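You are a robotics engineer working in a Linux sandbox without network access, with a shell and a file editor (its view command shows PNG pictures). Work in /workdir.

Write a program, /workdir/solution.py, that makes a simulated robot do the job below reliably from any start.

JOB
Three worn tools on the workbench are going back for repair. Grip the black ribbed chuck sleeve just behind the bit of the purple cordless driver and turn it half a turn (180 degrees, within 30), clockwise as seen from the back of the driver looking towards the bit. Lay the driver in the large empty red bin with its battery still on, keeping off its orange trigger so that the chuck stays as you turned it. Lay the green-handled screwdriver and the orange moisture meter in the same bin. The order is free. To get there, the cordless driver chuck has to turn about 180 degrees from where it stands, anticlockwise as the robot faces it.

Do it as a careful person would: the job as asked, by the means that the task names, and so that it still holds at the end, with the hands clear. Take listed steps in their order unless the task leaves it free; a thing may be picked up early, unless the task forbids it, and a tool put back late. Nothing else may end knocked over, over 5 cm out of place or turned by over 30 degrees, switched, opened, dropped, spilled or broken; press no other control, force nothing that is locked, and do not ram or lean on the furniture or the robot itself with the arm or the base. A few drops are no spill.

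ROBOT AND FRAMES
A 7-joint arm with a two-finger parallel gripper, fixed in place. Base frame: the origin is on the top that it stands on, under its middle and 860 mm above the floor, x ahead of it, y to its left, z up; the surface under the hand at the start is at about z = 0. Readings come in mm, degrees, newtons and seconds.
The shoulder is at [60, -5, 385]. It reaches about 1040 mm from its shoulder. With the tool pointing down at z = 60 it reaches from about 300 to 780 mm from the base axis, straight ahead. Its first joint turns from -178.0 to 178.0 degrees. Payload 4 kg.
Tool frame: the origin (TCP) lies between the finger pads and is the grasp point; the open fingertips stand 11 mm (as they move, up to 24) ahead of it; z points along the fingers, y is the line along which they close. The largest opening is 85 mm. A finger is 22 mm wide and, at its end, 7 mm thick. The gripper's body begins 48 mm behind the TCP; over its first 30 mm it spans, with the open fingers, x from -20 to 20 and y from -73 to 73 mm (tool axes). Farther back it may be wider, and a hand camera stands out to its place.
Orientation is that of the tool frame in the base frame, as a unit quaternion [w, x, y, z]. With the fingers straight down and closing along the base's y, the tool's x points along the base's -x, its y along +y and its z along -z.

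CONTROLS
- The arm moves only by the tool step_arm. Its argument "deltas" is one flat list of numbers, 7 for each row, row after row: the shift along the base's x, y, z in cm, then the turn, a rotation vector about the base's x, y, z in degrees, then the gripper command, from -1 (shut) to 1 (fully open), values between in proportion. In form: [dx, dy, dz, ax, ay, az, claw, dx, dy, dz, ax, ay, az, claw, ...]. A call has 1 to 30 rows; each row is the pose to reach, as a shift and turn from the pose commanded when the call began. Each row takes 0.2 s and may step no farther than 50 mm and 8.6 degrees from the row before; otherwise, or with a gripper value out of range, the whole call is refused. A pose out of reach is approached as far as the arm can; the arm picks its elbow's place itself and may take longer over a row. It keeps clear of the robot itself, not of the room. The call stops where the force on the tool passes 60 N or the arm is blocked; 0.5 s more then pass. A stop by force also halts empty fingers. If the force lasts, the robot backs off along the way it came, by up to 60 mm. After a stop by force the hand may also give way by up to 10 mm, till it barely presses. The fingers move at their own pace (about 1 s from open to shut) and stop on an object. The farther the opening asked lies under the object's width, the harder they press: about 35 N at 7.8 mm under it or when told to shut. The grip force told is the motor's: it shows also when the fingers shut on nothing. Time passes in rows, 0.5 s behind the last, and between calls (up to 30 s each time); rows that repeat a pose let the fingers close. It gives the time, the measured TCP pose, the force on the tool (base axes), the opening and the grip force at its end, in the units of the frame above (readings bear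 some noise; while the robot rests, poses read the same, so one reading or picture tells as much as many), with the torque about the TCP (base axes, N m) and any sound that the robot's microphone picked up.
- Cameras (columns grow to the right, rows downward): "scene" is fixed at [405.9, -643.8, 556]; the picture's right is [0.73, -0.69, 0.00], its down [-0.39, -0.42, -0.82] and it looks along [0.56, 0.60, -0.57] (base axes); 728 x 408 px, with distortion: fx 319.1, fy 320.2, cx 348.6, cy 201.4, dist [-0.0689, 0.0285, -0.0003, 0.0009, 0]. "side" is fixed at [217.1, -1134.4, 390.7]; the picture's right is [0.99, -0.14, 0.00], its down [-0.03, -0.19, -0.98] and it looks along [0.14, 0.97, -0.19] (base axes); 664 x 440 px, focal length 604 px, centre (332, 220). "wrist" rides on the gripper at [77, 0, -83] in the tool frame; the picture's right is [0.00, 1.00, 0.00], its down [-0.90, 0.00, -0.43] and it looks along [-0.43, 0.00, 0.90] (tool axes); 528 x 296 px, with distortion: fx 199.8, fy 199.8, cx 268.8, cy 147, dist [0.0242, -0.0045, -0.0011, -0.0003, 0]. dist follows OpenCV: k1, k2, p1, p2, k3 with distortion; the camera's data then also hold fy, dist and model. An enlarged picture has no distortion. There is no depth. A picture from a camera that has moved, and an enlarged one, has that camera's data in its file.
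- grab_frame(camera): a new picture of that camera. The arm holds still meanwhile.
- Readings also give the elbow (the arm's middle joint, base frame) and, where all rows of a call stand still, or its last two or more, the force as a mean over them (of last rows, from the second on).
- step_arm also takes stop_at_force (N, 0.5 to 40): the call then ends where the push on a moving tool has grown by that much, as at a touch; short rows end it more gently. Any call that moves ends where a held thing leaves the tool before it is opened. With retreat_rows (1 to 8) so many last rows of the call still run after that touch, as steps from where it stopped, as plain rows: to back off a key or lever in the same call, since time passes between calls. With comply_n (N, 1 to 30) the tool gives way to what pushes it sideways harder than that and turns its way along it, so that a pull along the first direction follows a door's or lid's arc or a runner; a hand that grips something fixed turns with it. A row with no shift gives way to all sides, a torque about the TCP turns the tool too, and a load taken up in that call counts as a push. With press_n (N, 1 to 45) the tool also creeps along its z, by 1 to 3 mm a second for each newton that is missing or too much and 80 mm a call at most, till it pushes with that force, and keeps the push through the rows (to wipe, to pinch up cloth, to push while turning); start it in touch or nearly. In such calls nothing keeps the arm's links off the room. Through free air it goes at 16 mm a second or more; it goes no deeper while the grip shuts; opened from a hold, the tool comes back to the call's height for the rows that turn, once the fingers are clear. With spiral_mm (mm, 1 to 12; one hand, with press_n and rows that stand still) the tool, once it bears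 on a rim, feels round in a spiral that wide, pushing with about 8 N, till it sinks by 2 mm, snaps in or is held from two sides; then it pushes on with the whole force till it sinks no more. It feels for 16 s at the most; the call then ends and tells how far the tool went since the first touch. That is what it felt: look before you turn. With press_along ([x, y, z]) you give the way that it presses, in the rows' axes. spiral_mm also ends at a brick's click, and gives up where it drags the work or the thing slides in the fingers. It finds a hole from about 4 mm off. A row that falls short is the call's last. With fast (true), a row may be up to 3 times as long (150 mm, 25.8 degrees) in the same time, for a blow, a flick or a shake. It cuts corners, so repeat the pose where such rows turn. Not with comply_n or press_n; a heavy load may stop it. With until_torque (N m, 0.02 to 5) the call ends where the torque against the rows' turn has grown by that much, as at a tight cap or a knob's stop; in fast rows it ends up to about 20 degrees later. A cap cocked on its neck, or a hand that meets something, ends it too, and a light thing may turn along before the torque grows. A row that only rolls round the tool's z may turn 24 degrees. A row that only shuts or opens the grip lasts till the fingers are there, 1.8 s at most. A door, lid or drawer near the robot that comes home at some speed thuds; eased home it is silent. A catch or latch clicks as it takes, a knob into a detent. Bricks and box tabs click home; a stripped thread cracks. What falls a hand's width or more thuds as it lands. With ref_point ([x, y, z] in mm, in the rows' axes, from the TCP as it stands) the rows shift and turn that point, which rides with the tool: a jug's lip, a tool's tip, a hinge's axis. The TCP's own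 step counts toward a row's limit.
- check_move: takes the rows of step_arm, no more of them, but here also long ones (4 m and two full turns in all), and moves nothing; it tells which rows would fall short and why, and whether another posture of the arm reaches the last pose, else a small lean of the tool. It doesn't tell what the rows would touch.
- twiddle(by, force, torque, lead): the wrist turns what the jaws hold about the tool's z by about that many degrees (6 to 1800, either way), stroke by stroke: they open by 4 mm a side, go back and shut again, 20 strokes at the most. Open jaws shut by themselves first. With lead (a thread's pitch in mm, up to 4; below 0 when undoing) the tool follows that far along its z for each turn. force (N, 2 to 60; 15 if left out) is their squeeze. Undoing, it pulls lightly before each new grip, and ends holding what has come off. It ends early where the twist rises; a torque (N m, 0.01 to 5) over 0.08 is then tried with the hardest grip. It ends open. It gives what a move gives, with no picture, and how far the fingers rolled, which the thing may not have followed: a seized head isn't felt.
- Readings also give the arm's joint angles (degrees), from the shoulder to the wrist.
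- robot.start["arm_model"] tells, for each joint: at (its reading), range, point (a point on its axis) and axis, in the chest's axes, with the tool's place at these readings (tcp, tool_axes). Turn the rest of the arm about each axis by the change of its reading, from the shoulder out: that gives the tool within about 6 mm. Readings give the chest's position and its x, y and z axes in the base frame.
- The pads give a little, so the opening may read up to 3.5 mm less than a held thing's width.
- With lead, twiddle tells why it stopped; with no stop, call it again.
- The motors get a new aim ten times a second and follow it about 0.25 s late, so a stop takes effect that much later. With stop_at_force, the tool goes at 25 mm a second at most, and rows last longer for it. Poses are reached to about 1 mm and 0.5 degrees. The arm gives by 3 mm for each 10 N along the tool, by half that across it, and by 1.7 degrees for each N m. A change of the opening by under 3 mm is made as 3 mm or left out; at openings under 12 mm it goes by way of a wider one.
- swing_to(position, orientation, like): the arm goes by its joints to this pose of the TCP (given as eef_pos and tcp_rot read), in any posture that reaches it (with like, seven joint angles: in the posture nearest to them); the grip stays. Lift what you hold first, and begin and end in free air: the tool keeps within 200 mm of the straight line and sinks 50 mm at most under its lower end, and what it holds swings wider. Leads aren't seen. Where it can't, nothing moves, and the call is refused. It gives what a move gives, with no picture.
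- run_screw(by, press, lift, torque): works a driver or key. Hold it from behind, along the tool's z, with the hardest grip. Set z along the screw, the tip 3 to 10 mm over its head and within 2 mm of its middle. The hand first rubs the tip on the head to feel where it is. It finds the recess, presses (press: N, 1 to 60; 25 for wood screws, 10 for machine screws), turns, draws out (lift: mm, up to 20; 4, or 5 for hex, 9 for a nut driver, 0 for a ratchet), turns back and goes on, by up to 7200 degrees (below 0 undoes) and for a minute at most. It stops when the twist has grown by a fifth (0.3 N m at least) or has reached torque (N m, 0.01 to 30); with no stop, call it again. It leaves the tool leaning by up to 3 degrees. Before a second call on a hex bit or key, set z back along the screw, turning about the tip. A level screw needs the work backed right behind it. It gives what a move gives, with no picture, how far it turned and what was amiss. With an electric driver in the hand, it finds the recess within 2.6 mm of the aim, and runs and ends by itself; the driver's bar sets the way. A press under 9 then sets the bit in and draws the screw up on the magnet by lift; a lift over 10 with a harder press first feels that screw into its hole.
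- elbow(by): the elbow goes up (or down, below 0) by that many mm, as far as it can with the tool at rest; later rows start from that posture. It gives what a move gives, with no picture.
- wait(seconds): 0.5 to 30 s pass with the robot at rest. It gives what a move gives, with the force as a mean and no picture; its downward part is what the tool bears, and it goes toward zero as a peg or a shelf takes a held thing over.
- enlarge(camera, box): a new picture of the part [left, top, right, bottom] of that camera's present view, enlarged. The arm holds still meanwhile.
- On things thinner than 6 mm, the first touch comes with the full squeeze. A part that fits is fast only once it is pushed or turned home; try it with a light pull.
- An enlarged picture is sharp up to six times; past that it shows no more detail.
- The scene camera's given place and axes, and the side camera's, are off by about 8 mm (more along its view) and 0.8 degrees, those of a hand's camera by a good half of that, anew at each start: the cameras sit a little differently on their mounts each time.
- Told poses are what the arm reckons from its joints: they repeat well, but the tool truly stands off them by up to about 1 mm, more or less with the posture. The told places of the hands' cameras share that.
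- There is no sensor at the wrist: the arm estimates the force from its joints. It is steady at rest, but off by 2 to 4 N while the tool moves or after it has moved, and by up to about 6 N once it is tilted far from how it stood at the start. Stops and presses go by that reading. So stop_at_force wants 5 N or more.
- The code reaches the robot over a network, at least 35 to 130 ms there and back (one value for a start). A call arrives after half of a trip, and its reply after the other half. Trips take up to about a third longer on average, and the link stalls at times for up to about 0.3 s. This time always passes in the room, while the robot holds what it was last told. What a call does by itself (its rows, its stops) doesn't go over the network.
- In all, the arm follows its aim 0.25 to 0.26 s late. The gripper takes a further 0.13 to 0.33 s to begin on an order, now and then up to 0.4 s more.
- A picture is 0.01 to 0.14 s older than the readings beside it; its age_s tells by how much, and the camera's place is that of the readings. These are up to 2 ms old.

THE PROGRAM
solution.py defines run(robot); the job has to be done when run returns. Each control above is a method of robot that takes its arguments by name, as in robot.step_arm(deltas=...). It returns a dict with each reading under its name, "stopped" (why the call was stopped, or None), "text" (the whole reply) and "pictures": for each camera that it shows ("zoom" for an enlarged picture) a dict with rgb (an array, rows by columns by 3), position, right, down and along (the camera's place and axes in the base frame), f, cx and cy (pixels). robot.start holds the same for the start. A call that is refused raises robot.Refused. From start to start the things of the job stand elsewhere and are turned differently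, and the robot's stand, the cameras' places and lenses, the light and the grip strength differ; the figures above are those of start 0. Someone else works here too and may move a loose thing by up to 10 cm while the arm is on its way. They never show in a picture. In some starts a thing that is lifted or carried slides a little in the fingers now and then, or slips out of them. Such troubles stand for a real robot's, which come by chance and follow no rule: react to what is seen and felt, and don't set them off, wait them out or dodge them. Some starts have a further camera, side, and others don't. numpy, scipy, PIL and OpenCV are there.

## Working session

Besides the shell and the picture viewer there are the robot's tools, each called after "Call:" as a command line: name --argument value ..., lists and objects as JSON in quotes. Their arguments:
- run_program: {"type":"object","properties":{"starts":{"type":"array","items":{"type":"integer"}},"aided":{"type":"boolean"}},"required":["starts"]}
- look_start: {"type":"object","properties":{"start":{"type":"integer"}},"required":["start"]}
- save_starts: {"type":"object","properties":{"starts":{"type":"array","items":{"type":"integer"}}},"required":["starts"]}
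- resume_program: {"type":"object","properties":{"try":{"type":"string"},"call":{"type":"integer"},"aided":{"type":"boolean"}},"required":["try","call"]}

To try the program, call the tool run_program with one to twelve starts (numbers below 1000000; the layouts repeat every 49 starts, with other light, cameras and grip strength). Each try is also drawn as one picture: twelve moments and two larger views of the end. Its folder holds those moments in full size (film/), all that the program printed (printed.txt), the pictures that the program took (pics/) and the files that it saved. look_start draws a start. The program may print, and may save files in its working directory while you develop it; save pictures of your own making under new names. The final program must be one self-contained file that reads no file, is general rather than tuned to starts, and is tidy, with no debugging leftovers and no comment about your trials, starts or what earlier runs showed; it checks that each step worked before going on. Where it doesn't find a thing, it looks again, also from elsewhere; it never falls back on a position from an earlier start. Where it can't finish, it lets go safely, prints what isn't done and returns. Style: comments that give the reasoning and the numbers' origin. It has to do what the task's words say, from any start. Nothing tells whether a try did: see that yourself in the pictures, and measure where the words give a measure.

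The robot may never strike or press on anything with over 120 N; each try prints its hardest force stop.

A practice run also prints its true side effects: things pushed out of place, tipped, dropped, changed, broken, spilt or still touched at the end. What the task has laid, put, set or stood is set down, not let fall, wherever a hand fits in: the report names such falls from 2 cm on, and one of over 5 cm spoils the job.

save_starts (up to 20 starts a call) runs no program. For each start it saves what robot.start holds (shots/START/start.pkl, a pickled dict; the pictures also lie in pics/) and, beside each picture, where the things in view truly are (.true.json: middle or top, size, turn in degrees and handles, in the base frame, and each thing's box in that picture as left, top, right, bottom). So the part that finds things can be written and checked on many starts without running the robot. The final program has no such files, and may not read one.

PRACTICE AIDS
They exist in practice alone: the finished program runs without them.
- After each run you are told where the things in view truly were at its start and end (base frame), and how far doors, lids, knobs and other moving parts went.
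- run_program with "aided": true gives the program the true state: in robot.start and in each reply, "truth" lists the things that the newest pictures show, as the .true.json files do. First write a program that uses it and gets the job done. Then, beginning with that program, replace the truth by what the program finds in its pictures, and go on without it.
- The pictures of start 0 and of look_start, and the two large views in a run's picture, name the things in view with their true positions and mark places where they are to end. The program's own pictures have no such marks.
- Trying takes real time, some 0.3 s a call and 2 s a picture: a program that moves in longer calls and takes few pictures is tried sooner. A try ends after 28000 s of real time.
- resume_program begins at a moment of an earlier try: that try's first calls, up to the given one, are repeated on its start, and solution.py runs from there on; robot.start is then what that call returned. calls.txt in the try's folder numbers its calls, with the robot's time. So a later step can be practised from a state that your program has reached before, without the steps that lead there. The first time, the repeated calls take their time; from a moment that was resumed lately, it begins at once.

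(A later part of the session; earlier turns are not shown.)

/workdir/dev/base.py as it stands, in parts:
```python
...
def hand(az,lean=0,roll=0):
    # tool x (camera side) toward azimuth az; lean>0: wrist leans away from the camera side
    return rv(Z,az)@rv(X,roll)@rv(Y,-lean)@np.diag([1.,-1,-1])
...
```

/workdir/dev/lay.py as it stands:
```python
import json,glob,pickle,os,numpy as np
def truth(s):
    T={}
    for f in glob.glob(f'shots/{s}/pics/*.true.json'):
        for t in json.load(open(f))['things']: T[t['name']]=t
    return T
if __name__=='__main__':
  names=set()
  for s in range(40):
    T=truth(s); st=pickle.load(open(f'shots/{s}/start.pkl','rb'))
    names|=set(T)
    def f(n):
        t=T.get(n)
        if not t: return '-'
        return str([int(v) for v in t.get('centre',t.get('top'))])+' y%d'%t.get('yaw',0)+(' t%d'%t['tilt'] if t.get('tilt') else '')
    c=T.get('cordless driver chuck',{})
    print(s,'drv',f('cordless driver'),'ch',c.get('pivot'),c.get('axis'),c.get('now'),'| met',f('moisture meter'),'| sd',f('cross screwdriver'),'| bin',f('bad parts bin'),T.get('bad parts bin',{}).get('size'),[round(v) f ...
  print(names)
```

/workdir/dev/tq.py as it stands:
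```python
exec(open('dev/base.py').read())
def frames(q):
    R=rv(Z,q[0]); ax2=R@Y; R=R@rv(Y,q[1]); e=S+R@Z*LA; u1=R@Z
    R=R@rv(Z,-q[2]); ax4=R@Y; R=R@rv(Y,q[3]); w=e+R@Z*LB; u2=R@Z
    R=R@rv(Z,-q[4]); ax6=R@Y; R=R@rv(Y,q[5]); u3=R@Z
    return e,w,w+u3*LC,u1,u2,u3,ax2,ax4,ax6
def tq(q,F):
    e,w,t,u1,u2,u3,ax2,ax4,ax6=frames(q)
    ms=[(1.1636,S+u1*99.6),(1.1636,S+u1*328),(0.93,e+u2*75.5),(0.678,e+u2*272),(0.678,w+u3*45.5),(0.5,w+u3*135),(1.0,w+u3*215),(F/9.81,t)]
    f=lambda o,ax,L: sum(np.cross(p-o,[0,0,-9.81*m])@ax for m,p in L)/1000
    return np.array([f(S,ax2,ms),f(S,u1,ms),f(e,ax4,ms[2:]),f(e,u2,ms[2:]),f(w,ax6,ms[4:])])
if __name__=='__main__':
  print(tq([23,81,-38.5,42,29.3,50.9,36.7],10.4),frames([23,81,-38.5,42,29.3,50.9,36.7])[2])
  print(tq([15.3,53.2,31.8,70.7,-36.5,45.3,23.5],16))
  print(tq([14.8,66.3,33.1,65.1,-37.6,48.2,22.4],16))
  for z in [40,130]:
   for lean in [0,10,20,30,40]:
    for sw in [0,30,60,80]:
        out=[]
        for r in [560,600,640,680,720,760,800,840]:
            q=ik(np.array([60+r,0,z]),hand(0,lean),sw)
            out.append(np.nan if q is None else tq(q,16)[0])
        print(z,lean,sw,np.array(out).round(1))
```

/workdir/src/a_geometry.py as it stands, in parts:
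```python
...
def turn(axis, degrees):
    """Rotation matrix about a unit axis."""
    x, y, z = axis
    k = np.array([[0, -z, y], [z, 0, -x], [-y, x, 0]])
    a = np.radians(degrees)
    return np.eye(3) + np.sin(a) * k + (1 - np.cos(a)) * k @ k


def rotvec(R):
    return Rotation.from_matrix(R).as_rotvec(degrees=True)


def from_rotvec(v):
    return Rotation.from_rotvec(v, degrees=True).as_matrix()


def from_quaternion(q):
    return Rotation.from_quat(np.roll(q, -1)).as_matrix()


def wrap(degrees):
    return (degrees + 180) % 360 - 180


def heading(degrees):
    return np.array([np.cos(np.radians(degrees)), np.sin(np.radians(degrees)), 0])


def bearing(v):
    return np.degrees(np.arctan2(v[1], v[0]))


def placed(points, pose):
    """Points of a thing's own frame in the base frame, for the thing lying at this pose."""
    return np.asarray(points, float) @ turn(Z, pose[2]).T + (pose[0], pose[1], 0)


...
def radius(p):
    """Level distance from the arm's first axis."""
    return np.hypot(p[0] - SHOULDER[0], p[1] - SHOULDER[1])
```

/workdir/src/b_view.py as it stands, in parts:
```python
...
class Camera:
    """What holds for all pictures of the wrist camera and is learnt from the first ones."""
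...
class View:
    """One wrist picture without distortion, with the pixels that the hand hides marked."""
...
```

View /workdir/start0/pics/000_scene.png

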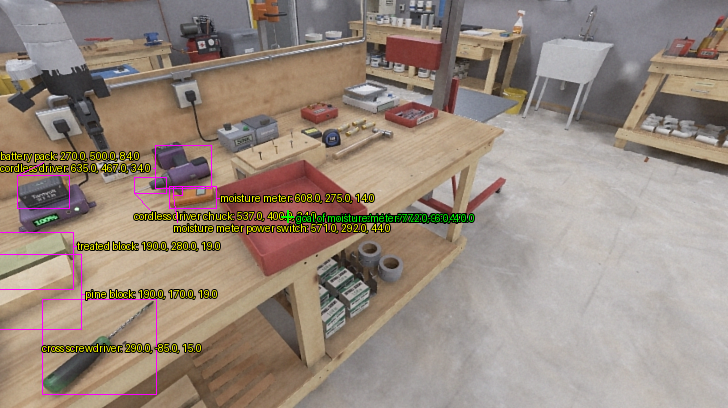

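```bash
cd /workdir && cat > src/f_arm.py <<'EOF'


# ------------------------------------------------------------------------------------------
# The arm
# ------------------------------------------------------------------------------------------

UPPER_ARM, FOREARM, WRIST_TO_TCP = 420.8, 314.4, 309.5      # from the arm model's joint axes


def posture(p, R):
    """Joint angles for this tool pose with the elbow straight up, or None if it is too far."""
    reach = p - WRIST_TO_TCP * R[:, 2] - SHOULDER
    span = np.linalg.norm(reach)
    if not abs(UPPER_ARM - FOREARM) < span < UPPER_ARM + FOREARM:
        return None
    elbow = 180 - np.degrees(np.arccos((UPPER_ARM ** 2 + FOREARM ** 2 - span ** 2) / (2 * UPPER_ARM * FOREARM)))
    shoulder = np.degrees(np.arccos(reach[2] / span)
                          - np.arccos((UPPER_ARM ** 2 + span ** 2 - FOREARM ** 2) / (2 * UPPER_ARM * span)))
    wrist = (turn(Z, bearing(reach)) @ turn(Y, shoulder + elbow)).T @ R * (-1, -1, 1)
    return np.array([bearing(reach), shoulder, 0, elbow, -bearing(wrist[:, 2]),
                     np.degrees(np.arccos(np.clip(wrist[2, 2], -1, 1))), -bearing(wrist[2] * (-1, 1, 1))])


def polar(p, R):
    """A tool pose as the arm sees it: the wrist's bearing and radius, the TCP's height, and the
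    hand's azimuth from that bearing, lean and roll.  Even steps in these never wind the wrist up."""
    wrist = p - WRIST_TO_TCP * R[:, 2]
    azimuth, roll, tip = Rotation.from_matrix(R * (1, -1, -1)).as_euler("ZXY", degrees=True)
    way = bearing(wrist - SHOULDER)
    return np.array([way, radius(wrist), p[2], wrap(azimuth - way), -tip, roll])


def from_polar(way, out, height, azimuth, lean, roll):
    R = hand(way + azimuth, lean, roll)
    p = SHOULDER + out * heading(way) + WRIST_TO_TCP * R[:, 2]
    return np.array([p[0], p[1], height]), R


class Arm:
    """The robot's controls.  Rows are worked out from the measured pose, which takes up any sag."""

    def __init__(self, robot):
        self.robot, self.camera = robot, Camera()
        self.opening = 85.0
        self.read(robot.start)

    def read(self, reply):
        self.reply = reply
        self.p, self.R = np.array(reply["eef_pos"], float), from_quaternion(reply["tcp_rot"])
        self.gap, self.force = reply["finger_gap"], np.array(reply["wrist_force"], float)

    def move(self, poses, step=40.0, **options):
        """Go straight through these tool poses, `step` mm a row.  Returns why it stopped, or None."""
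        rows, (p0, R0) = [], (self.p, self.R)
        for p, R in poses:
            swing = rotvec(R @ R0.T)
            # A degree moves the wrist by 5.4 mm, so turns are slowed in step with shifts.
            count = int(max(np.linalg.norm(p - p0) / step, np.linalg.norm(swing) / min(step / 4, 5.9))) + 1
            rows += [(p0 + (p - p0) * k / count, from_rotvec(swing * k / count) @ R0) for k in range(1, count + 1)]
            p0, R0 = p, R
        rows.append(rows[-1])
        start = self.p, self.R
        for first in range(0, len(rows), 30):
            batch = rows[first:first + 30]
            deltas = [np.r_[(p - start[0]) / 10, rotvec(R @ start[1].T), self.claw()] for p, R in batch]
            self.read(self.robot.step_arm(deltas=np.ravel(deltas).tolist(), **options))
            if self.reply["stopped"] or "out of reach" in self.reply["text"]:
                return self.reply["stopped"] or "the pose was out of reach"
            start = batch[-1]
        return None

    def claw(self):
        return float(np.clip(self.opening / 42.5 - 1, -1, 1))

    def grip(self, opening):
        """Move the fingers alone; returns the gap at which they end."""
        self.opening = opening
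        self.read(self.robot.step_arm(deltas=[0, 0, 0, 0, 0, 0, self.claw()] * 4))
        return self.gap

    def look(self, box=None):
        reply = self.robot.enlarge(camera="wrist", box=box) if box else self.robot.grab_frame(camera="wrist")
        return View(self.camera, reply["pictures"]["zoom" if box else "wrist"], self.p, self.R, self.gap)
EOF
cat > dev/e6.py <<'EOF'
def run(robot):
    import contextlib
    log=open('log.txt','w')
    np.set_printoptions(precision=1,suppress=True,linewidth=200)
    with contextlib.redirect_stdout(log):
        try: run2(robot)
        except Exception as e:
            import traceback; traceback.print_exc(file=log)
    log.close()
def run2(robot):
    a=Arm(robot); T={}
    def upd():
        r=robot.grab_frame(camera='wrist')
        for t in r['truth']: T[t['name']]=t
    for t in robot.start['truth']: T[t['name']]=t
    def binp():
        upd(); t=T['bad parts bin']; return np.array([*t['top'][:2],t['yaw']])
    def show(tag): print(tag,'p',a.p,'F',a.force,'M',a.reply['moment'],'gap',a.gap,'q',np.array(a.reply['joint angles']),'bin',binp(),T['bad parts bin']['top'][2],a.reply['stopped'])
    def travel(p,R):
        u,v=polar(a.p,a.R),polar(p,R); print(a.move([from_polar(*(u+(v-u)*k/12)) for k in range(1,13)]))
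    t=T['bad parts bin']; b=np.array([*t['top'][:2],t['yaw']]); home=b.copy()
    best=min(((radius(placed(n*BIN_HALF[k%2],b)),k,n) for k,n in enumerate([X,Y,-X,-Y])),key=lambda t:t[0]); _,k,n=best
    g=placed(n*(BIN_HALF[k%2]-2),b)+Z*76; az=b[2]+90*k+90
    if abs(wrap(az-bearing(g-SHOULDER)))>90: az+=180
    R=hand(az); a.grip(26); travel(g+Z*150,R); show('hover'); print(a.move([(g,R)],10,stop_at_force=8)); show('down'); a.grip(0); show('shut')
    u=-heading(bearing(b[:2]-SHOULDER[:2]))
    for d in [30,80,150]:
        print(a.move([(g+u*d,R)],10)); show('pull%d'%d)
    w=np.cross(Z,u)
    print(a.move([(g+u*150+w*40,R)],10)); show('side')
    print(a.move([(g+u*150,turn(Z,10)@R)],10)); show('turn')
    print(a.move([(g+u*150,R)],10)); show('turn back')
    print(a.move([(g,R)],10)); show('back'); a.grip(26); show('open'); a.move([(g+Z*150,R)]); show('end'); print(home)
EOF
cat src/[a-f]_*.py dev/e6.py > solution.py; python3 - <<'EOF'
exec(open('/workdir/dev/base.py').read()); ik0=ik
import glob
for f in sorted(glob.glob('/workdir/src/[a-f]_*.py')): exec(open(f).read())
for p,R in [((500,100,50),hand(30,10,5)),((400,-300,150),hand(-130,-20,15)),((700,200,30),hand(60,30,0))]:
    p=np.array(p,float); print(ik0(p,R),posture(p,R),from_polar(*polar(p,R))[0],polar(p,R))
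EOF
python3 dev/lay.py | cut -c1-230
```

```text
[  7.03  49.98  -0.   113.85 -44.03  12.19  65.37] [  7.03  49.98   0.   113.85 -44.03  12.19  65.37] [500. 100.  50.] [  7.03 409.82  50.    22.97  10.     5.  ]
[-57.21  38.35  -0.   116.29 -55.86  28.8  -19.57] [-57.21  38.35   0.   116.29 -55.86  28.8  -19.57] [ 400. -300.  150.] [-57.21 395.75 150.   -72.79 -20.    15.  ]
[  6.69  66.2   -0.    78.55 -57.46  28.4  103.33] [  6.69  66.2    0.    78.55 -57.46  28.4  103.33] [700. 200.  30.] [  6.69 566.48  30.    53.31  30.     0.  ]
0 drv [635, 467, 34] y180 t90 ch [550.0, 400.0, 34.0] [-1.0, 0.0, 0.0] -0.0 | met [608, 275, 14] y-115 | sd [290, -85, 15] y23 | bin [772, -6, 4] y172 [280.0, 320.0] [434, 169, 297] ['side']
1 drv [850, -189, 34] y135 t90 ch [742.0, -177.0, 34.0] [-0.71, 0.71, 0.0] -0.0 | met [709, -307, 14] y13 | sd [153, -206, 15] y-24 | bin [605, -605, 4] y26 [280.0, 320.0] [544, -11, 276] ['side']
2 drv [635, 467, 34] y180 t90 ch [550.0, 400.0, 34.0] [-1.0, 0.0, 0.0] -0.0 | met [514, 247, 14] y157 | sd [375, 209, 15] y-111 | bin [745, -2, 4] y180 [280.0, 320.0] [543, -15, 348] ['side']
3 drv [154, 815, 34] y-135 t90 ch [141.0, 707.0, 34.0] [-0.71, -0.71, 0.0] -0.0 | met [315, 409, 14] y52 | sd [197, 218, 15] y40 | bin [520, 520, 4] y-142 [280.0, 320.0] [486, 122, 318] ['side']
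4 drv [735, 467, 34] y180 t90 ch [650.0, 400.0, 34.0] [-1.0, 0.0, 0.0] -0.0 | met [555, 208, 14] y-140 | sd [590, 11, 15] y76 | bin [892, 0, 4] y74 [280.0, 320.0] [448, -205, 356] ['side']
5 drv [735, 467, 34] y180 t90 ch [650.0, 400.0, 34.0] [-1.0, 0.0, 0.0] -0.0 | met [524, 335, 14] y119 | sd [465, -26, 15] y-63 | bin [779, -40, 4] y-92 [280.0, 320.0] [478, -259, 349] ['side']
6 drv [635, 467, 34] y180 t90 ch [550.0, 400.0, 34.0] [-1.0, 0.0, 0.0] -0.0 | met [405, 365, 14] y158 | sd [448, 108, 15] y124 | bin [711, -24, 4] y2 [280.0, 320.0] [450, 96, 356] ['side']
7 drv [735, 467, 34] y180 t90 ch [650.0, 400.0, 34.0] [-1.0, 0.0, 0.0] -0.0 | met [568, 185, 14] y-20 | sd [355, 13, 15] y161 | bin [919, -11, 4] y-109 [280.0, 320.0] [516, -172, 298] ['side']
8 drv [685, 467, 34] y180 t90 ch [600.0, 400.0, 34.0] [-1.0, 0.0, 0.0] -0.0 | met [546, 283, 14] y-92 | sd [503, 29, 15] y-157 | bin [817, -15, 4] y179 [280.0, 320.0] [500, -214, 292] ['side']
9 drv [467, -635, 34] y90 t90 ch [400.0, -550.0, 34.0] [0.0, 1.0, 0.0] -0.0 | met [73, -250, 14] y-175 | sd [14, -508, 15] y-150 | bin [-1, -745, 4] y90 [280.0, 320.0] [143, -484, 355] ['side']
10 drv [635, 467, 34] y180 t90 ch [550.0, 400.0, 34.0] [-1.0, 0.0, 0.0] -0.0 | met [440, 360, 14] y134 | sd [327, -44, 15] y120 | bin [644, 8, 4] y54 [280.0, 320.0] [485, 178, 302] ['side']
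11 drv [735, 467, 34] y180 t90 ch [650.0, 400.0, 34.0] [-1.0, 0.0, 0.0] -0.0 | met [500, 307, 14] y-150 | sd [410, -84, 15] y10 | bin [835, -32, 4] y89 [280.0, 320.0] [500, -166, 326] ['side']
12 drv [685, 467, 34] y180 t90 ch [600.0, 400.0, 34.0] [-1.0, 0.0, 0.0] -0.0 | met [501, 232, 14] y-60 | sd [330, -112, 15] y169 | bin [784, -8, 4] y-92 [280.0, 320.0] [345, 249, 308] ['side']
13 drv [635, 467, 34] y180 t90 ch [550.0, 400.0, 34.0] [-1.0, 0.0, 0.0] -0.0 | met [430, 325, 14] y151 | sd [478, 44, 15] y163 | bin [745, -2, 4] y180 [280.0, 320.0] [540, 62, 307] ['side']
14 drv [685, 467, 34] y180 t90 ch [600.0, 400.0, 34.0] [-1.0, 0.0, 0.0] -0.0 | met [555, 96, 14] y30 | sd [469, -52, 15] y8 | bin [795, -2, 4] y180 [280.0, 320.0] [536, 92, 319] ['side']
15 drv [685, 467, 34] y180 t90 ch [600.0, 400.0, 34.0] [-1.0, 0.0, 0.0] -0.0 | met [398, 352, 14] y0 | sd [339, -59, 15] y-158 | bin [892, -6, 4] y-104 [280.0, 320.0] [233, 374, 313] ['side']
16 drv [685, 467, 34] y180 t90 ch [600.0, 400.0, 34.0] [-1.0, 0.0, 0.0] -0.0 | met [645, 243, 14] y-69 | sd [447, 139, 15] y-65 | bin [712, -26, 4] y98 [280.0, 320.0] [557, 257, 292] ['side']
17 drv [685, 467, 34] y180 t90 ch [600.0, 400.0, 34.0] [-1.0, 0.0, 0.0] -0.0 | met [544, 308, 14] y-90 | sd [380, 47, 15] y-94 | bin [921, 15, 4] y91 [280.0, 320.0] [401, 367, 347] ['side']
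18 drv [685, 467, 34] y180 t90 ch [600.0, 400.0, 34.0] [-1.0, 0.0, 0.0] -0.0 | met [444, 222, 14] y172 | sd [499, -15, 15] y25 | bin [811, -13, 4] y-94 [280.0, 320.0] [524, 145, 275] ['side']
19 drv [850, -189, 34] y135 t90 ch [742.0, -177.0, 34.0] [-0.71, 0.71, 0.0] -0.0 | met [629, -168, 14] y-108 | sd [169, -189, 15] y77 | bin [596, -598, 4] y135 [280.0, 320.0] [570, 31, 251] ['side']
20 drv [685, 467, 34] y180 t90 ch [600.0, 400.0, 34.0] [-1.0, 0.0, 0.0] -0.0 | met [419, 293, 14] y-7 | sd [327, -20, 15] y153 | bin [731, 17, 4] y77 [280.0, 320.0] [486, -64, 342] ['side']
21 drv [685, 467, 34] y180 t90 ch [600.0, 400.0, 34.0] [-1.0, 0.0, 0.0] -0.0 | met [535, 260, 14] y70 | sd [439, -42, 15] y64 | bin [795, -2, 4] y180 [280.0, 320.0] [504, -54, 286] ['side']
22 drv [685, 467, 34] y180 t90 ch [600.0, 400.0, 34.0] [-1.0, 0.0, 0.0] -0.0 | met [491, 327, 14] y106 | sd [440, 13, 15] y-9 | bin [741, -11, 4] y-176 [280.0, 320.0] [214, 418, 322] ['side']
23 drv [468, -685, 34] y90 t90 ch [400.0, -600.0, 34.0] [0.0, 1.0, 0.0] -0.0 | met [398, -504, 14] y-50 | sd [7, -245, 15] y-173 | bin [-4, -886, 4] y9 [280.0, 320.0] [100, -534, 260] ['side']
24 drv [885, -225, 34] y135 t90 ch [778.0, -212.0, 34.0] [-0.71, 0.71, 0.0] -0.0 | met [769, -353, 14] y46 | sd [174, -218, 15] y-86 | bin [660, -687, 4] y-141 [280.0, 320.0] [469, 82, 356] ['side']
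25 drv [815, -154, 34] y135 t90 ch [707.0, -141.0, 34.0] [-0.71, 0.71, 0.0] -0.0 | met [580, -79, 14] y71 | sd [108, -220, 15] y-169 | bin [412, -426, 4] y-125 [280.0, 320.0] [289, -322, 331] ['side']
26 drv [685, 467, 34] y180 t90 ch [600.0, 400.0, 34.0] [-1.0, 0.0, 0.0] -0.0 | met [536, 170, 14] y-73 | sd [488, -57, 15] y-64 | bin [833, 9, 4] y77 [280.0, 320.0] [495, -226, 293] ['side']
27 drv [635, 467, 34] y180 t90 ch [550.0, 400.0, 34.0] [-1.0, 0.0, 0.0] -0.0 | met [485, 273, 14] y89 | sd [340, 51, 15] y-14 | bin [690, -10, 4] y-102 [280.0, 320.0] [477, 260, 339] ['side']
28 drv [735, 467, 34] y180 t90 ch [650.0, 400.0, 34.0] [-1.0, 0.0, 0.0] -0.0 | met [478, 272, 14] y-96 | sd [630, 75, 15] y94 | bin [888, -23, 4] y-85 [280.0, 320.0] [408, -203, 269] ['side']
29 drv [468, -685, 34] y90 t90 ch [400.0, -600.0, 34.0] [0.0, 1.0, 0.0] -0.0 | met [369, -427, 14] y-38 | sd [34, -251, 15] y-98 | bin [-1, -795, 4] y90 [280.0, 320.0] [-153, -412, 291] ['side']
30 drv [735, 467, 34] y180 t90 ch [650.0, 400.0, 34.0] [-1.0, 0.0, 0.0] -0.0 | met [469, -5, 14] y32 | sd [613, 150, 15] y-93 | bin [875, -2, 4] y-3 [280.0, 320.0] [312, 283, 334] ['side']
31 drv [685, 467, 34] y180 t90 ch [600.0, 400.0, 34.0] [-1.0, 0.0, 0.0] -0.0 | met [373, 393, 14] y-92 | sd [460, -30, 15] y101 | bin [795, -2, 4] y180 [280.0, 320.0] [537, 87, 340] ['side']
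32 drv [635, 467, 34] y180 t90 ch [550.0, 400.0, 34.0] [-1.0, 0.0, 0.0] -0.0 | met [387, 178, 14] y93 | sd [320, -77, 15] y-92 | bin [756, -9, 4] y-104 [280.0, 320.0] [526, -133, 256] ['side']
33 drv [685, 467, 34] y180 t90 ch [600.0, 400.0, 34.0] [-1.0, 0.0, 0.0] -0.0 | met [480, 399, 14] y-133 | sd [442, 186, 15] y-39 | bin [822, -36, 4] y86 [280.0, 320.0] [504, 116, 328] ['side']
34 drv [685, 467, 34] y180 t90 ch [600.0, 400.0, 34.0] [-1.0, 0.0, 0.0] -0.0 | met [517, 22, 14] y60 | sd [262, -98, 15] y166 | bin [834, -30, 4] y92 [280.0, 320.0] [554, 112, 279] ['side']
35 drv [468, -785, 34] y90 t90 ch [400.0, -700.0, 34.0] [0.0, 1.0, 0.0] -0.0 | met [66, -608, 14] y141 | sd [61, -259, 15] y75 | bin [-1, -895, 4] y90 [280.0, 320.0] [-210, -409, 276] ['side']
36 drv [635, 467, 34] y180 t90 ch [550.0, 400.0, 34.0] [-1.0, 0.0, 0.0] -0.0 | met [540, 157, 14] y-174 | sd [282, -44, 15] y126 | bin [779, -18, 4] y-7 [280.0, 320.0] [537, 84, 322] ['side']
37 drv [785, 467, 34] y180 t90 ch [700.0, 400.0, 34.0] [-1.0, 0.0, 0.0] -0.0 | met [521, 290, 14] y142 | sd [355, -58, 15] y-166 | bin [863, -6, 4] y84 [280.0, 320.0] [262, 377, 356] ['side']
38 drv [850, -189, 34] y135 t90 ch [742.0, -177.0, 34.0] [-0.71, 0.71, 0.0] -0.0 | met [438, -240, 14] y-4 | sd [190, -202, 15] y-174 | bin [596, -598, 4] y135 [280.0, 320.0] [470, 90, 356] ['side']
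39 drv [885, -225, 34] y135 t90 ch [778.0, -212.0, 34.0] [-0.71, 0.71, 0.0] -0.0 | met [541, -297, 14] y23 | sd [144, -295, 15] y-49 | bin [672, -675, 4] y44 [280.0, 320.0] [557, -122, 306] ['side']
{'moisture meter power switch', 'battery charger plug', 'switch box', 'cordless driver', 'treated block', 'cross screwdriver', 'brass screw', 'battery pack', 'parts bin', 'work light power switch', 'cordless driver trigger', 'mois
```

Call:
run_program --starts '[0,16]' --aided true

```text
start 0: the program ran to its end; ended at 39 s after 25 calls; force stops 0; side effects: none; picture: runs/010_start0/film.png
truly, at the start (base frame, mm): cordless driver chuck middle [537.0, 400.0, 34.0], turned to -0.0 degrees (shut 0.0, open 360.0); cross screwdriver middle [290.0, -85.0, 15.0], turned 23.0 degrees; bad parts bin top [772.0, -6.0, 4.0], turned 172.0 degrees; cordless driver middle [635.0, 467.0, 34.0], turned 180.0 degrees; moisture meter middle [608.0, 275.0, 14.0], turned -115.0 degrees; moisture meter power switch middle [571.0, 292.0, 44.0], turned to -0.0 degrees (shut 0.0, open 50.0); pine block middle [190.0, 170.0, 19.0], turned 1.0 degrees; cordless driver direction switch middle [640.0, 354.0, 40.0], turned to 0.0 degrees (shut 0.0, open 50.0); treated block middle [190.0, 280.0, 19.0], turned 1.0 degrees; cordless driver trigger middle [610.0, 449.0, 34.0], slid to -0.0 (shut 0.0, open 8.0); battery pack middle [270.0, 500.0, 84.0], turned 0.0 degrees; black screw middle [820.0, 205.0, 102.0], slid to 0.0 (shut 0.0, open 25.0)
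truly, at the end (base frame, mm): cordless driver chuck middle [537.0, 400.0, 34.0], turned to -0.0 degrees (shut 0.0, open 360.0); cross screwdriver middle [290.0, -85.0, 15.0], turned 23.0 degrees; bad parts bin top [771.0, -9.0, 4.0], turned 172.0 degrees; cordless driver middle [635.0, 467.0, 34.0], turned 180.0 degrees; moisture meter middle [608.0, 275.0, 14.0], turned -115.0 degrees; parts bin middle [771.0, -9.0, 35.0], turned 172.0 degrees; moisture meter power switch middle [571.0, 292.0, 44.0], turned to -0.0 degrees (shut 0.0, open 50.0); cordless driver direction switch middle [640.0, 354.0, 40.0], turned to 0.0 degrees (shut 0.0, open 50.0)
truly, parts that move: cordless driver chuck turns from 0 (shut) to 360 (open) degrees: -0 at the start, -0 to -0 on the way, -0 at the end; moisture meter power switch turns from 0 (shut) to 50 (open) degrees: -0 at the start, -0 to -0 on the way, -0 at the end; cordless driver direction switch turns from 0 (shut) to 50 (open) degrees: 0 at the start, 0 to 0 on the way, 0 at the end; cordless driver trigger slides from 0 (shut) to 8 (open) mm: -0 at the start, -0 to -0 on the way, -0 at the end; black screw slides from 0 (shut) to 25 (open) mm: 0 at the start, 0 to 0 on the way, 0 at the end; first nail slides from 0 (shut) to 25 (open) mm: 0 at the start, 0 to 0 on the way, 0 at the end

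start 16: the program ran to its end; ended at 42 s after 26 calls; force stops 0; side effects: none; picture: runs/010_start16/film.png
truly, at the start (base frame, mm): cordless driver chuck middle [587.0, 400.0, 34.0], turned to -0.0 degrees (shut 0.0, open 360.0); cross screwdriver middle [447.0, 139.0, 15.0], turned -65.0 degrees; bad parts bin top [712.0, -26.0, 4.0], turned 98.0 degrees; cordless driver middle [685.0, 467.0, 34.0], turned 180.0 degrees; moisture meter middle [645.0, 243.0, 14.0], turned -69.0 degrees; moisture meter power switch middle [607.0, 228.0, 44.0], turned to -0.0 degrees (shut 0.0, open 50.0); cordless driver direction switch middle [690.0, 354.0, 40.0], turned to 0.0 degrees (shut 0.0, open 50.0); cordless driver trigger middle [660.0, 449.0, 34.0], slid to -0.0 (shut 0.0, open 8.0); black screw middle [870.0, 205.0, 102.0], slid to 0.0 (shut 0.0, open 25.0); first nail middle [880.0, 275.0, 102.0], slid to 0.0 (shut 0.0, open 25.0); battery pack middle [320.0, 500.0, 84.0], turned 0.0 degrees; treated block middle [240.0, 280.0, 19.0], turned 1.0 degrees; brass screw middle [930.0, 205.0, 102.0], slid to 0.0 (shut 0.0, open 25.0); parts bin middle [712.0, -26.0, 35.0], turned 98.0 degrees; pine block middle [240.0, 170.0, 19.0], turned 1.0 degrees; battery pack middle [690.0, 589.0, 34.0], turned 180.0 degrees
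truly, at the end (base frame, mm): cordless driver chuck middle [587.0, 400.0, 34.0], turned to -0.0 degrees (shut 0.0, open 360.0); cross screwdriver middle [426.0, 142.0, 15.0], turned -153.0 degrees; bad parts bin top [712.0, -26.0, 4.0], turned 98.0 degrees; cordless driver middle [685.0, 467.0, 34.0], turned 180.0 degrees; moisture meter middle [645.0, 243.0, 14.0], turned -69.0 degrees; parts bin middle [712.0, -26.0, 35.0], turned 98.0 degrees; moisture meter power switch middle [607.0, 228.0, 44.0], turned to -0.0 degrees (shut 0.0, open 50.0); pine block middle [240.0, 170.0, 19.0], turned 1.0 degrees; black screw middle [870.0, 205.0, 102.0], slid to 0.0 (shut 0.0, open 25.0)
truly, parts that move: cordless driver chuck turns from 0 (shut) to 360 (open) degrees: -0 at the start, -0 to -0 on the way, -0 at the end; moisture meter power switch turns from 0 (shut) to 50 (open) degrees: -0 at the start, -0 to -0 on the way, -0 at the end; cordless driver direction switch turns from 0 (shut) to 50 (open) degrees: 0 at the start, 0 to 0 on the way, 0 at the end; cordless driver trigger slides from 0 (shut) to 8 (open) mm: -0 at the start, -0 to -0 on the way, -0 at the end; black screw slides from 0 (shut) to 25 (open) mm: 0 at the start, 0 to 0 on the way, 0 at the end; first nail slides from 0 (shut) to 25 (open) mm: 0 at the start, 0 to 0 on the way, 0 at the end; brass screw slides from 0 (shut) to 25 (open) mm: 0 at the start, 0 to 0 on the way, 0 at the end
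```

```bash
cd /workdir && cat runs/010_start0/log.txt runs/010_start16/log.txt
```

```text
None
hover p [625.1  14.5 226.3] F [-1.   0.4 -2.1] M [-0.14, -0.05, -0.2] gap 26.0 q [-3.2 44.2 -8.4 75.2  6.7 61.  76. ] bin [772.  -6. 172.] 4.0 None
None
down p [625.6  14.8  75.4] F [-0.4  1.  -1.5] M [-0.22, -0.03, -0.09] gap 26.0 q [-2.6 57.2 -7.2 80.1  8.9 43.2 74.3] bin [772.  -6. 172.] 4.0 None
shut p [625.6  14.8  75.3] F [-0.3  1.  -1.5] M [-0.25, -0.03, -0.04] gap 4.0 q [-2.6 57.2 -7.3 80.1  8.9 43.2 74.4] bin [772.  -6. 172.] 4.0 None
None
pull30 p [596.2  14.4  76.4] F [-1.2  2.  -1.3] M [-0.19, 0.22, -0.07] gap 4.0 q [-2.1 54.4 -6.  87.2  7.7 38.9 74.5] bin [742.  -8. 172.] 5.0 None
None
pull80 p [544.7  15.5  76.3] F [-0.2  0.9 -2. ] M [-0.28, 0.3, -0.14] gap 4.0 q [-2.  50.4 -5.8 98.6  8.4 31.5 73. ] bin [691.  -6. 172.] 4.0 None
None
pull150 p [475.6  16.   76.3] F [ 0.3  3.5 -0.9] M [-0.58, 0.13, -0.1] gap 4.0 q [ -1.4  46.   -4.9 112.7   9.5  21.7  71. ] bin [622.  -6. 172.] 4.0 None
None
side p [475.3 -23.8  75.8] F [ 0.  -0.8 -0.3] M [0.42, 0.2, -0.02] gap 4.0 q [ -7.2  46.   -5.5 113.   11.5  21.2  74.9] bin [621. -44. 172.] 4.0 None
None
turn p [474.4  14.2  75.6] F [-2.5 -2.  -0.9] M [-0.09, -0.38, -0.82] gap 5.3 q [ -2.5  46.1  -6.6 112.9  13.9  21.7  75.6] bin [622.   6. 177.] 4.0 None
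None
turn back p [476.3  18.   75.9] F [-2.4  0.7 -1.1] M [0.17, -0.24, -0.09] gap 4.0 q [ -1.6  46.1  -5.6 112.5  11.   21.9  71.1] bin [623.   0. 174.] 4.0 None
None
back p [625.2  13.6  76.3] F [-0.8  2.1 -0.5] M [-0.17, -0.01, -0.01] gap 4.0 q [-3.  57.  -7.3 80.4  8.3 43.  74.8] bin [771.  -9. 172.] 4.0 None
open p [625.2  13.7  76.1] F [ 0.   2.  -0.4] M [-0.3, 0.05, -0.07] gap 26.0 q [-3.  57.1 -7.3 80.4  8.3 43.  74.8] bin [771.  -9. 172.] 4.0 None
end p [625.8  15.1 226.3] F [ 0.1 -0.2 -1.1] M [0.13, 0.09, -0.17] gap 26.0 q [-2.7 44.2 -7.6 75.   5.9 61.2 76.3] bin [771.  -9. 172.] 4.0 None
[772.  -6. 172.]
None
hover p [545.7 -49.8 225.8] F [ 1.4 -1.  -0.6] M [0.09, 0.19, 0.18] gap 26.0 q [ 17.4  38.7  37.7  94.2 -27.3  56.6 -52.4] bin [712. -26.  98.] 4.0 None
None
down p [545.6 -49.4  76. ] F [ 0.9  0.4 -0.6] M [-0.2, 0.34, 0.05] gap 26.0 q [ 11.4  52.8  27.7  99.  -37.3  37.7 -44.6] bin [712. -26.  98.] 4.0 None
shut p [545.7 -49.4  76.2] F [ 0.7  0.5 -0.1] M [-0.1, 0.28, 0.13] gap 4.0 q [ 11.4  52.8  27.7  99.  -37.4  37.7 -44.8] bin [712. -26.  98.] 4.0 None
None
pull30 p [515.  -47.8  76.2] F [ 0.7 -0.7  2.1] M [-0.05, 0.22, 0.02] gap 4.0 q [ 11.1  50.5  26.3 105.4 -38.5  33.3 -42.4] bin [681. -25.  98.] 4.0 None
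None
pull80 p [466.5 -46.3  76. ] F [ 2.2  0.1 -0.5] M [-0.06, 0.19, 0.04] gap 4.0 q [  9.4  47.   23.  115.  -40.5  25.9 -37.6] bin [633. -23.  98.] 4.0 None
None
pull150 p [395.5 -43.7  76.1] F [2.1 0.1 0.6] M [-0.13, 0.23, 0.08] gap 4.0 q [  3.1  42.9  14.4 128.2 -45.   13.6 -30.2] bin [562. -20.  98.] 4.0 None
None
side p [394.  -83.5  75.9] F [1.  1.  0.2] M [-0.12, 0.07, 0.47] gap 4.0 q [ -3.7  43.3  14.9 126.4 -42.1  15.8 -25.6] bin [560. -57.  99.] 4.0 None
None
turn p [395.7 -42.7  76.1] F [ 1.2 -0.8 -0.7] M [-0.08, 0.09, -0.03] gap 4.0 q [  2.3  42.8  13.  128.  -41.1  13.1 -25.3] bin [557.   5. 107.] 4.0 None
None
turn back p [396.  -44.2  76.2] F [ 0.6  0.7 -0.7] M [-0.12, 0.24, 0.51] gap 4.0 q [  2.9  42.9  14.4 127.9 -44.3  13.9 -29.7] bin [562. -16. 100.] 4.0 None
None
back p [545.6 -49.1  75.8] F [-0.3  1.  -0.1] M [-0.37, 0.34, 0.14] gap 4.0 q [ 11.6  52.9  28.1  99.  -38.   38.  -44.5] bin [712. -26.  98.] 4.0 None
open p [545.6 -49.1  75.7] F [ 1.   0.8 -0.3] M [-0.35, 0.24, 0.11] gap 26.0 q [ 11.6  52.9  28.1  99.  -38.   38.  -44.5] bin [712. -26.  98.] 4.0 None
end p [546.  -49.8 226.4] F [1.4 0.4 0.2] M [-0.04, 0.33, 0.23] gap 26.0 q [ 17.3  38.4  37.2  94.5 -26.7  56.  -53. ] bin [712. -26.  98.] 4.0 None
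[712. -26.  98.]
```

View /workdir/runs/010_start0/film.png

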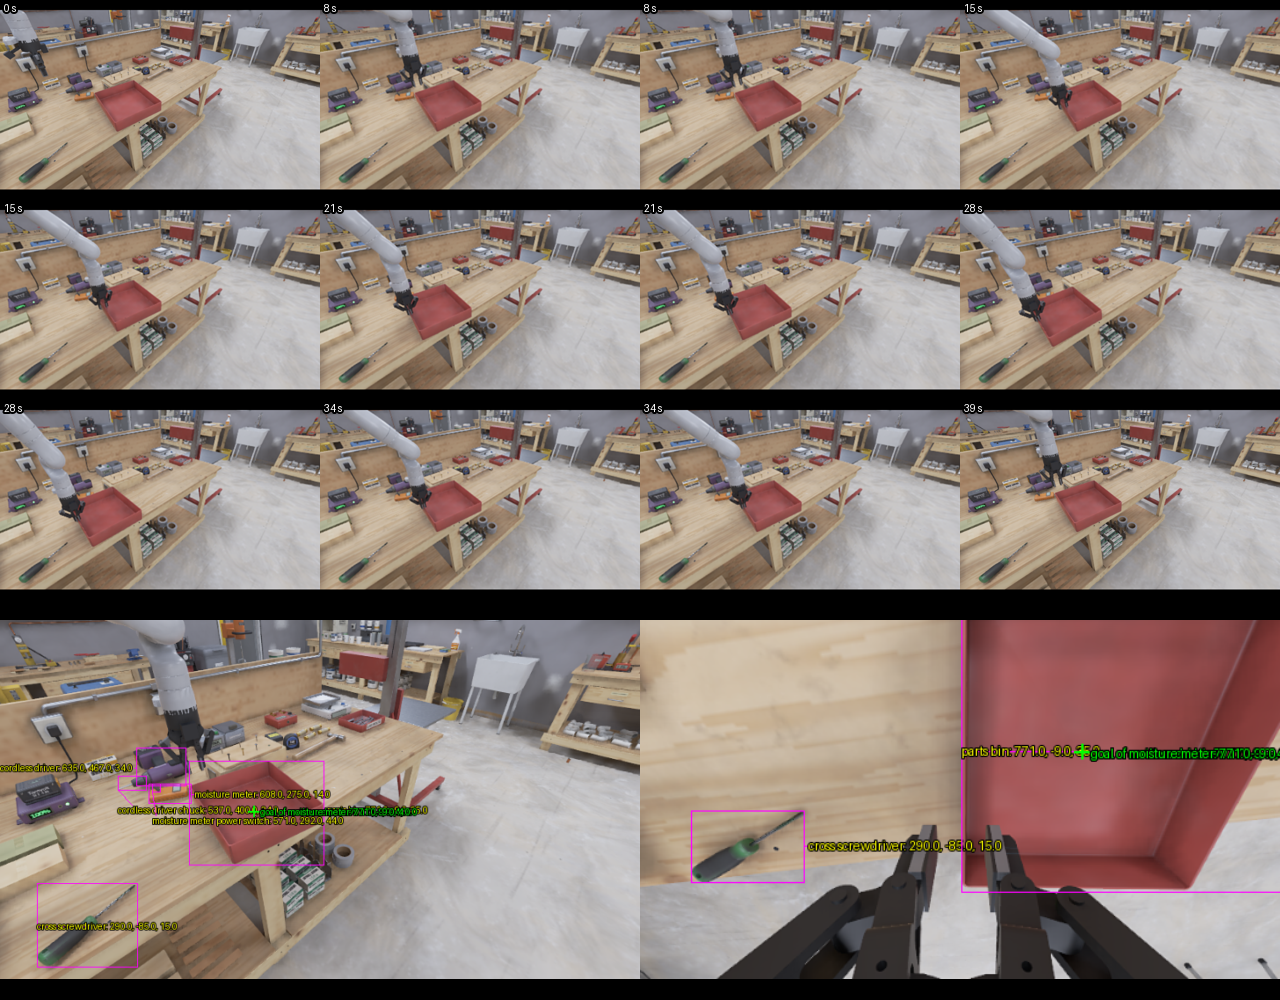

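```bash
cd /workdir && python3 dev/tq.py; cat dev/e4.py; cat runs/007_start36/printed.txt | cut -c1-260 | tail -30
```

```text
[35.81 -6.87  9.47 -1.    1.59] [641.11 482.6   31.98]
[35.01  6.25 13.68 -0.75  2.47]
[36.02  7.09 10.98 -0.14  1.4 ]
40 0 0 [32.5 34.5 36.6 38.7 40.7  nan  nan  nan]
40 0 30 [31.5 33.8 36.  38.3 40.6  nan  nan  nan]
40 0 60 [30.1 32.5 35.  37.7 40.4  nan  nan  nan]
40 0 80 [29.4 31.9 34.5 37.4 40.3  nan  nan  nan]
40 10 0 [31.1 33.2 35.2 37.3 39.4 41.4  nan  nan]
40 10 30 [30.  32.2 34.4 36.6 38.9 41.2  nan  nan]
40 10 60 [28.2 30.5 32.9 35.4 38.1 40.9  nan  nan]
40 10 80 [27.5 29.8 32.2 34.9 37.7 40.7  nan  nan]
40 20 0 [30.  32.  34.  36.1 38.1 40.2 42.2  nan]
40 20 30 [28.7 30.8 32.9 35.1 37.3 39.6 41.9  nan]
40 20 60 [26.7 28.8 31.  33.4 35.9 38.6 41.4  nan]
40 20 80 [25.8 27.9 30.2 32.7 35.3 38.1 41.1  nan]
40 30 0 [29.2 31.1 33.1 35.  37.  39.  41.1 43.1]
40 30 30 [27.8 29.8 31.8 33.9 36.  38.2 40.5 42.7]
40 30 60 [25.6 27.5 29.6 31.8 34.2 36.7 39.3 42. ]
40 30 80 [24.4 26.4 28.5 30.8 33.2 35.9 38.7 41.7]
40 40 0 [28.6 30.5 32.4 34.3 36.2 38.2 40.1 42.1]
40 40 30 [27.3 29.1 31.  33.  35.  37.1 39.3 41.5]
40 40 60 [24.8 26.6 28.5 30.5 32.8 35.1 37.6 40.2]
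40 40 80 [23.3 25.1 27.1 29.2 31.5 34.  36.7 39.5]
130 0 0 [31.7 33.9 36.1 38.3 40.6  nan  nan  nan]
130 0 30 [30.7 33.1 35.5 38.  40.5  nan  nan  nan]
130 0 60 [29.4 32.  34.7 37.5 40.4  nan  nan  nan]
130 0 80 [29.2 31.7 34.4 37.3 40.3  nan  nan  nan]
130 10 0 [30.2 32.4 34.6 36.8 39.  41.2  nan  nan]
130 10 30 [28.9 31.3 33.7 36.1 38.5 41.   nan  nan]
130 10 60 [27.4 29.8 32.4 35.  37.8 40.7  nan  nan]
130 10 80 [27.2 29.5 32.  34.7 37.6 40.6  nan  nan]
130 20 0 [29.  31.1 33.2 35.4 37.5 39.7 41.9  nan]
130 20 30 [27.4 29.6 32.  34.3 36.7 39.2 41.6  nan]
130 20 60 [25.7 27.9 30.3 32.8 35.5 38.3 41.2  nan]
130 20 80 [25.4 27.6 29.9 32.4 35.1 38.  41.   nan]
130 30 0 [28.  30.1 32.1 34.2 36.4 38.5 40.6 42.8]
130 30 30 [26.3 28.4 30.6 32.9 35.2 37.6 40.  42.4]
130 30 60 [24.5 26.5 28.7 31.  33.5 36.2 38.9 41.8]
130 30 80 [24.1 26.  28.2 30.5 33.  35.7 38.5 41.5]
130 40 0 [27.4 29.4 31.4 33.4 35.5 37.5 39.6 41.7]
130 40 30 [25.8 27.7 29.7 31.9 34.1 36.4 38.7 41. ]
130 40 60 [23.8 25.6 27.6 29.7 32.  34.5 37.1 39.8]
130 40 80 [23.1 24.9 26.8 28.9 31.3 33.8 36.4 39.3]
def run(robot):
    a=A(robot); a.pic()
    h=np.array([649,485,34.]); R=hand(84,20)
    a.swing(h+Z*150,R); a.pic(); print(a.T['cordless driver'])
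    h=np.array(a.T['cordless driver']['handles'][0]);
    a.go([(h+Z*3,R)],mm=15,hold=3); a.show('at handle')
    a.grip(0); a.show('shut'); a.pic()
    a.go([(a.p+[0,-90,0],R)],mm=8,hold=3); a.show('drag1')
    a.go([(a.p+[-170,0,0],R)],mm=8,hold=3); a.show('drag2'); a.pic(); print(a.T['cordless driver'])
    for k in range(3):
        a.go([(a.p+Z*10,a.R)],mm=4,hold=4); a.show('up%d'%k)
    a.pic(); print(a.T['cordless driver'])
    a.last=robot.wait(seconds=3); a.show('wait')
    a.pic(); print(a.T['cordless driver'])
    a.go([(a.p+Z*70,a.R)],mm=8,hold=4); a.show('up'); a.pic(); print(a.T['cordless driver'])
    a.go([(np.array([520,0,a.p[2]]),hand(0,20))],mm=15,deg=3,hold=4); a.show('round'); a.pic(); print(a.T['cordless driver'])
    a.go([(np.array([520,0,200]),hand(0,20))],mm=15,deg=3,hold=4); a.show('high'); a.pic(); print(a.T['cordless driver'])
    for k in range(14):
        if not a.go([(a.p+X*20,a.R)],mm=8,hold=4): break
        a.show('out')
        if a.last['eef_pos'][2]<180: break
    a.pic(); print(a.T['cordless driver'])
high t 44.6 p [520.2, -0.0, 200.4] err [ 0.2 -0.   0.4] [-0.1  0.1  0.1] F [-0.4, 2.6, -16.5] M [-0.64, 0.05, -0.25] gap 44.0 28.2 q [15.9, 27.7, 21.4, 122.2, -42.1, 15.4, 40.8] {'mean force': [-0.4, 2.32, -16.26]}
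{'name': 'cordless driver', 'centre': [501.0, 13.0, 198.0], 'size': [150.0, 68.0, 194.0], 'yaw': 96.0, 'tilt': 90, 'foot_top_z': [163.0, 232.0], 'handles': [[520.0, 1.0, 198.0]]}
out t 46.6 p [540.0, 0.1, 200.1] err [0.  0.1 0.1] [-0.1  0.1  0.1] F [0.4, 0.3, -17.0] M [-0.52, 0.03, -0.24] gap 44.0 29.4 q [16.5, 29.6, 22.6, 118.6, -41.1, 17.5, 39.3] {'mean force': [-0.14, 0.5, -16.59]}
out t 48.6 p [560.0, 0.0, 200.2] err [0.  0.  0.2] [-0.1  0.2  0.1] F [-0.7, 0.8, -16.3] M [-0.52, -0.07, -0.11] gap 44.0 28.6 q [16.9, 31.5, 23.8, 114.9, -40.1, 19.8, 37.7] {'mean force': [-0.34, 0.89, -16.23]}
out t 50.5 p [579.7, -0.1, 199.4] err [-0.3 -0.1 -0.6] [-0.1  0.2  0.1] F [0.4, 0.1, -15.6] M [-0.44, 0.1, -0.15] gap 44.0 28.6 q [17.1, 33.5, 24.6, 111.3, -39.3, 21.9, 36.3] {'mean force': [0.05, 0.42, -15.72]}
out t 53.3 p [599.7, -0.4, 199.4] err [-0.3 -0.4 -0.6] [-0.1  0.2  0.1] F [-0.9, 0.6, -15.5] M [-0.58, -0.18, -0.08] gap 44.0 27.9 q [17.3, 35.5, 25.5, 107.3, -38.5, 24.3, 34.7] {'mean force': [-0.81, 0.71, -15.72]}
out t 55.2 p [619.3, 0.2, 199.8] err [-0.7  0.2 -0.2] [-0.1  0.2  0.1] F [0.8, -1.2, -15.3] M [-0.26, -0.03, 0.0] gap 44.0 29.2 q [17.4, 37.4, 26.3, 103.4, -37.7, 26.6, 33.1] {'mean force': [0.7, -1.16, -15.3]}
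out t 57.2 p [639.9, -0.1, 199.0] err [-0.1 -0.1 -1. ] [-0.1  0.3  0.1] F [-1.2, 2.4, -14.6] M [-0.76, -0.18, -0.26] gap 44.0 28.6 q [17.2, 39.5, 26.8, 99.2, -37.1, 28.9, 31.7] {'mean force': [-1.04, 1.99, -14.67]}
out t 59.9 p [660.0, 0.4, 199.5] err [ 0.   0.4 -0.5] [-0.2  0.3  0.2] F [-1.2, -0.2, -15.8] M [-0.42, -0.31, -0.04] gap 44.0 29.3 q [17.1, 41.6, 27.4, 94.9, -36.4, 31.4, 30.1] {'mean force': [-1.2, 0.72, -16.0]}
out t 61.9 p [680.2, 0.3, 199.6] err [ 0.2  0.3 -0.4] [-0.1  0.3  0.1] F [-1.0, 0.4, -16.5] M [-0.49, -0.28, -0.24] gap 44.0 29.0 q [16.7, 43.7, 27.9, 90.6, -35.9, 33.7, 28.6] {'mean force': [-0.98, 0.64, -16.53]}
out t 63.8 p [699.9, -0.1, 199.5] err [-0.1 -0.1 -0.5] [-0.1  0.3  0.1] F [-1.1, -0.5, -15.6] M [-0.4, -0.23, -0.05] gap 44.0 28.6 q [16.2, 45.8, 28.3, 86.0, -35.4, 36.2, 27.1] {'mean force': [-1.01, -0.22, -15.44]}
out t 65.8 p [719.7, -0.2, 198.9] err [-0.3 -0.2 -1.1] [-0.2  0.3  0.1] F [1.1, 1.4, -16.6] M [-0.68, 0.02, 0.03] gap 44.0 28.9 q [15.6, 48.0, 28.6, 81.3, -34.9, 38.7, 25.5] {'mean force': [0.87, 1.3, -17.06]}
out t 68.5 p [740.4, 0.5, 200.0] err [0.4 0.5 0. ] [-0.1  0.4  0.1] F [-0.3, 1.0, -15.6] M [-0.55, 0.03, -0.36] gap 44.0 29.2 q [15.0, 50.3, 29.1, 76.0, -34.4, 41.6, 23.7] {'mean force': [-0.71, 0.08, -14.31]}
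out t 70.5 p [759.9, 0.4, 199.6] err [-0.1  0.4 -0.4] [-0.1  0.5  0.1] F [-2.1, 0.4, -16.7] M [-0.54, -0.2, -0.13] gap 44.0 28.8 q [15.3, 53.2, 31.8, 70.7, -36.5, 45.3, 23.5] {'mean force': [-2.34, 0.19, -16.86]}
STOP stopped in row 7: the arm was blocked; the commanded pose is now the measured one time: 72.7
eef_pos: [738.0, -9.4, 76.9]
tcp_rot: [0.022, 0.996, 0.005, 0.085]
wrist_force: [2.1, 0.6, -14.4]
mean force: [0.32, 0.38, -14.94]
moment: [-0.38, 0.07, -0.13]
finger_gap: 44.0
grasp_force: 29.0
joint angles: [14.8, 66.3, 33.1, 65.1, -37.6, 48.2, 22.4]
elbow: [435.0, 93.0, 551.1]
joints allow a turn about the tool's z of: [210.0, -200.0]
chest position: [0.0, 0.0, 384.8]
chest axes: [[1.0, 0.0001, -0.0004], [-0.0001, 1.0, 0.0], [0.0004, 0.0, 1.0]]
stops so far: 1
stopped in row 7: the arm was blocked; the commanded pose is now the measured one
{'name': 'cordless driver', 'centre': [719.0, 3.0, 77.0], 'size': [150.0, 68.0, 194.0], 'yaw': 96.0, 'tilt': 106, 'foot_top_z': [17.0, 138.0], 'handles': [[738.0, -10.0, 73.0]]}
```

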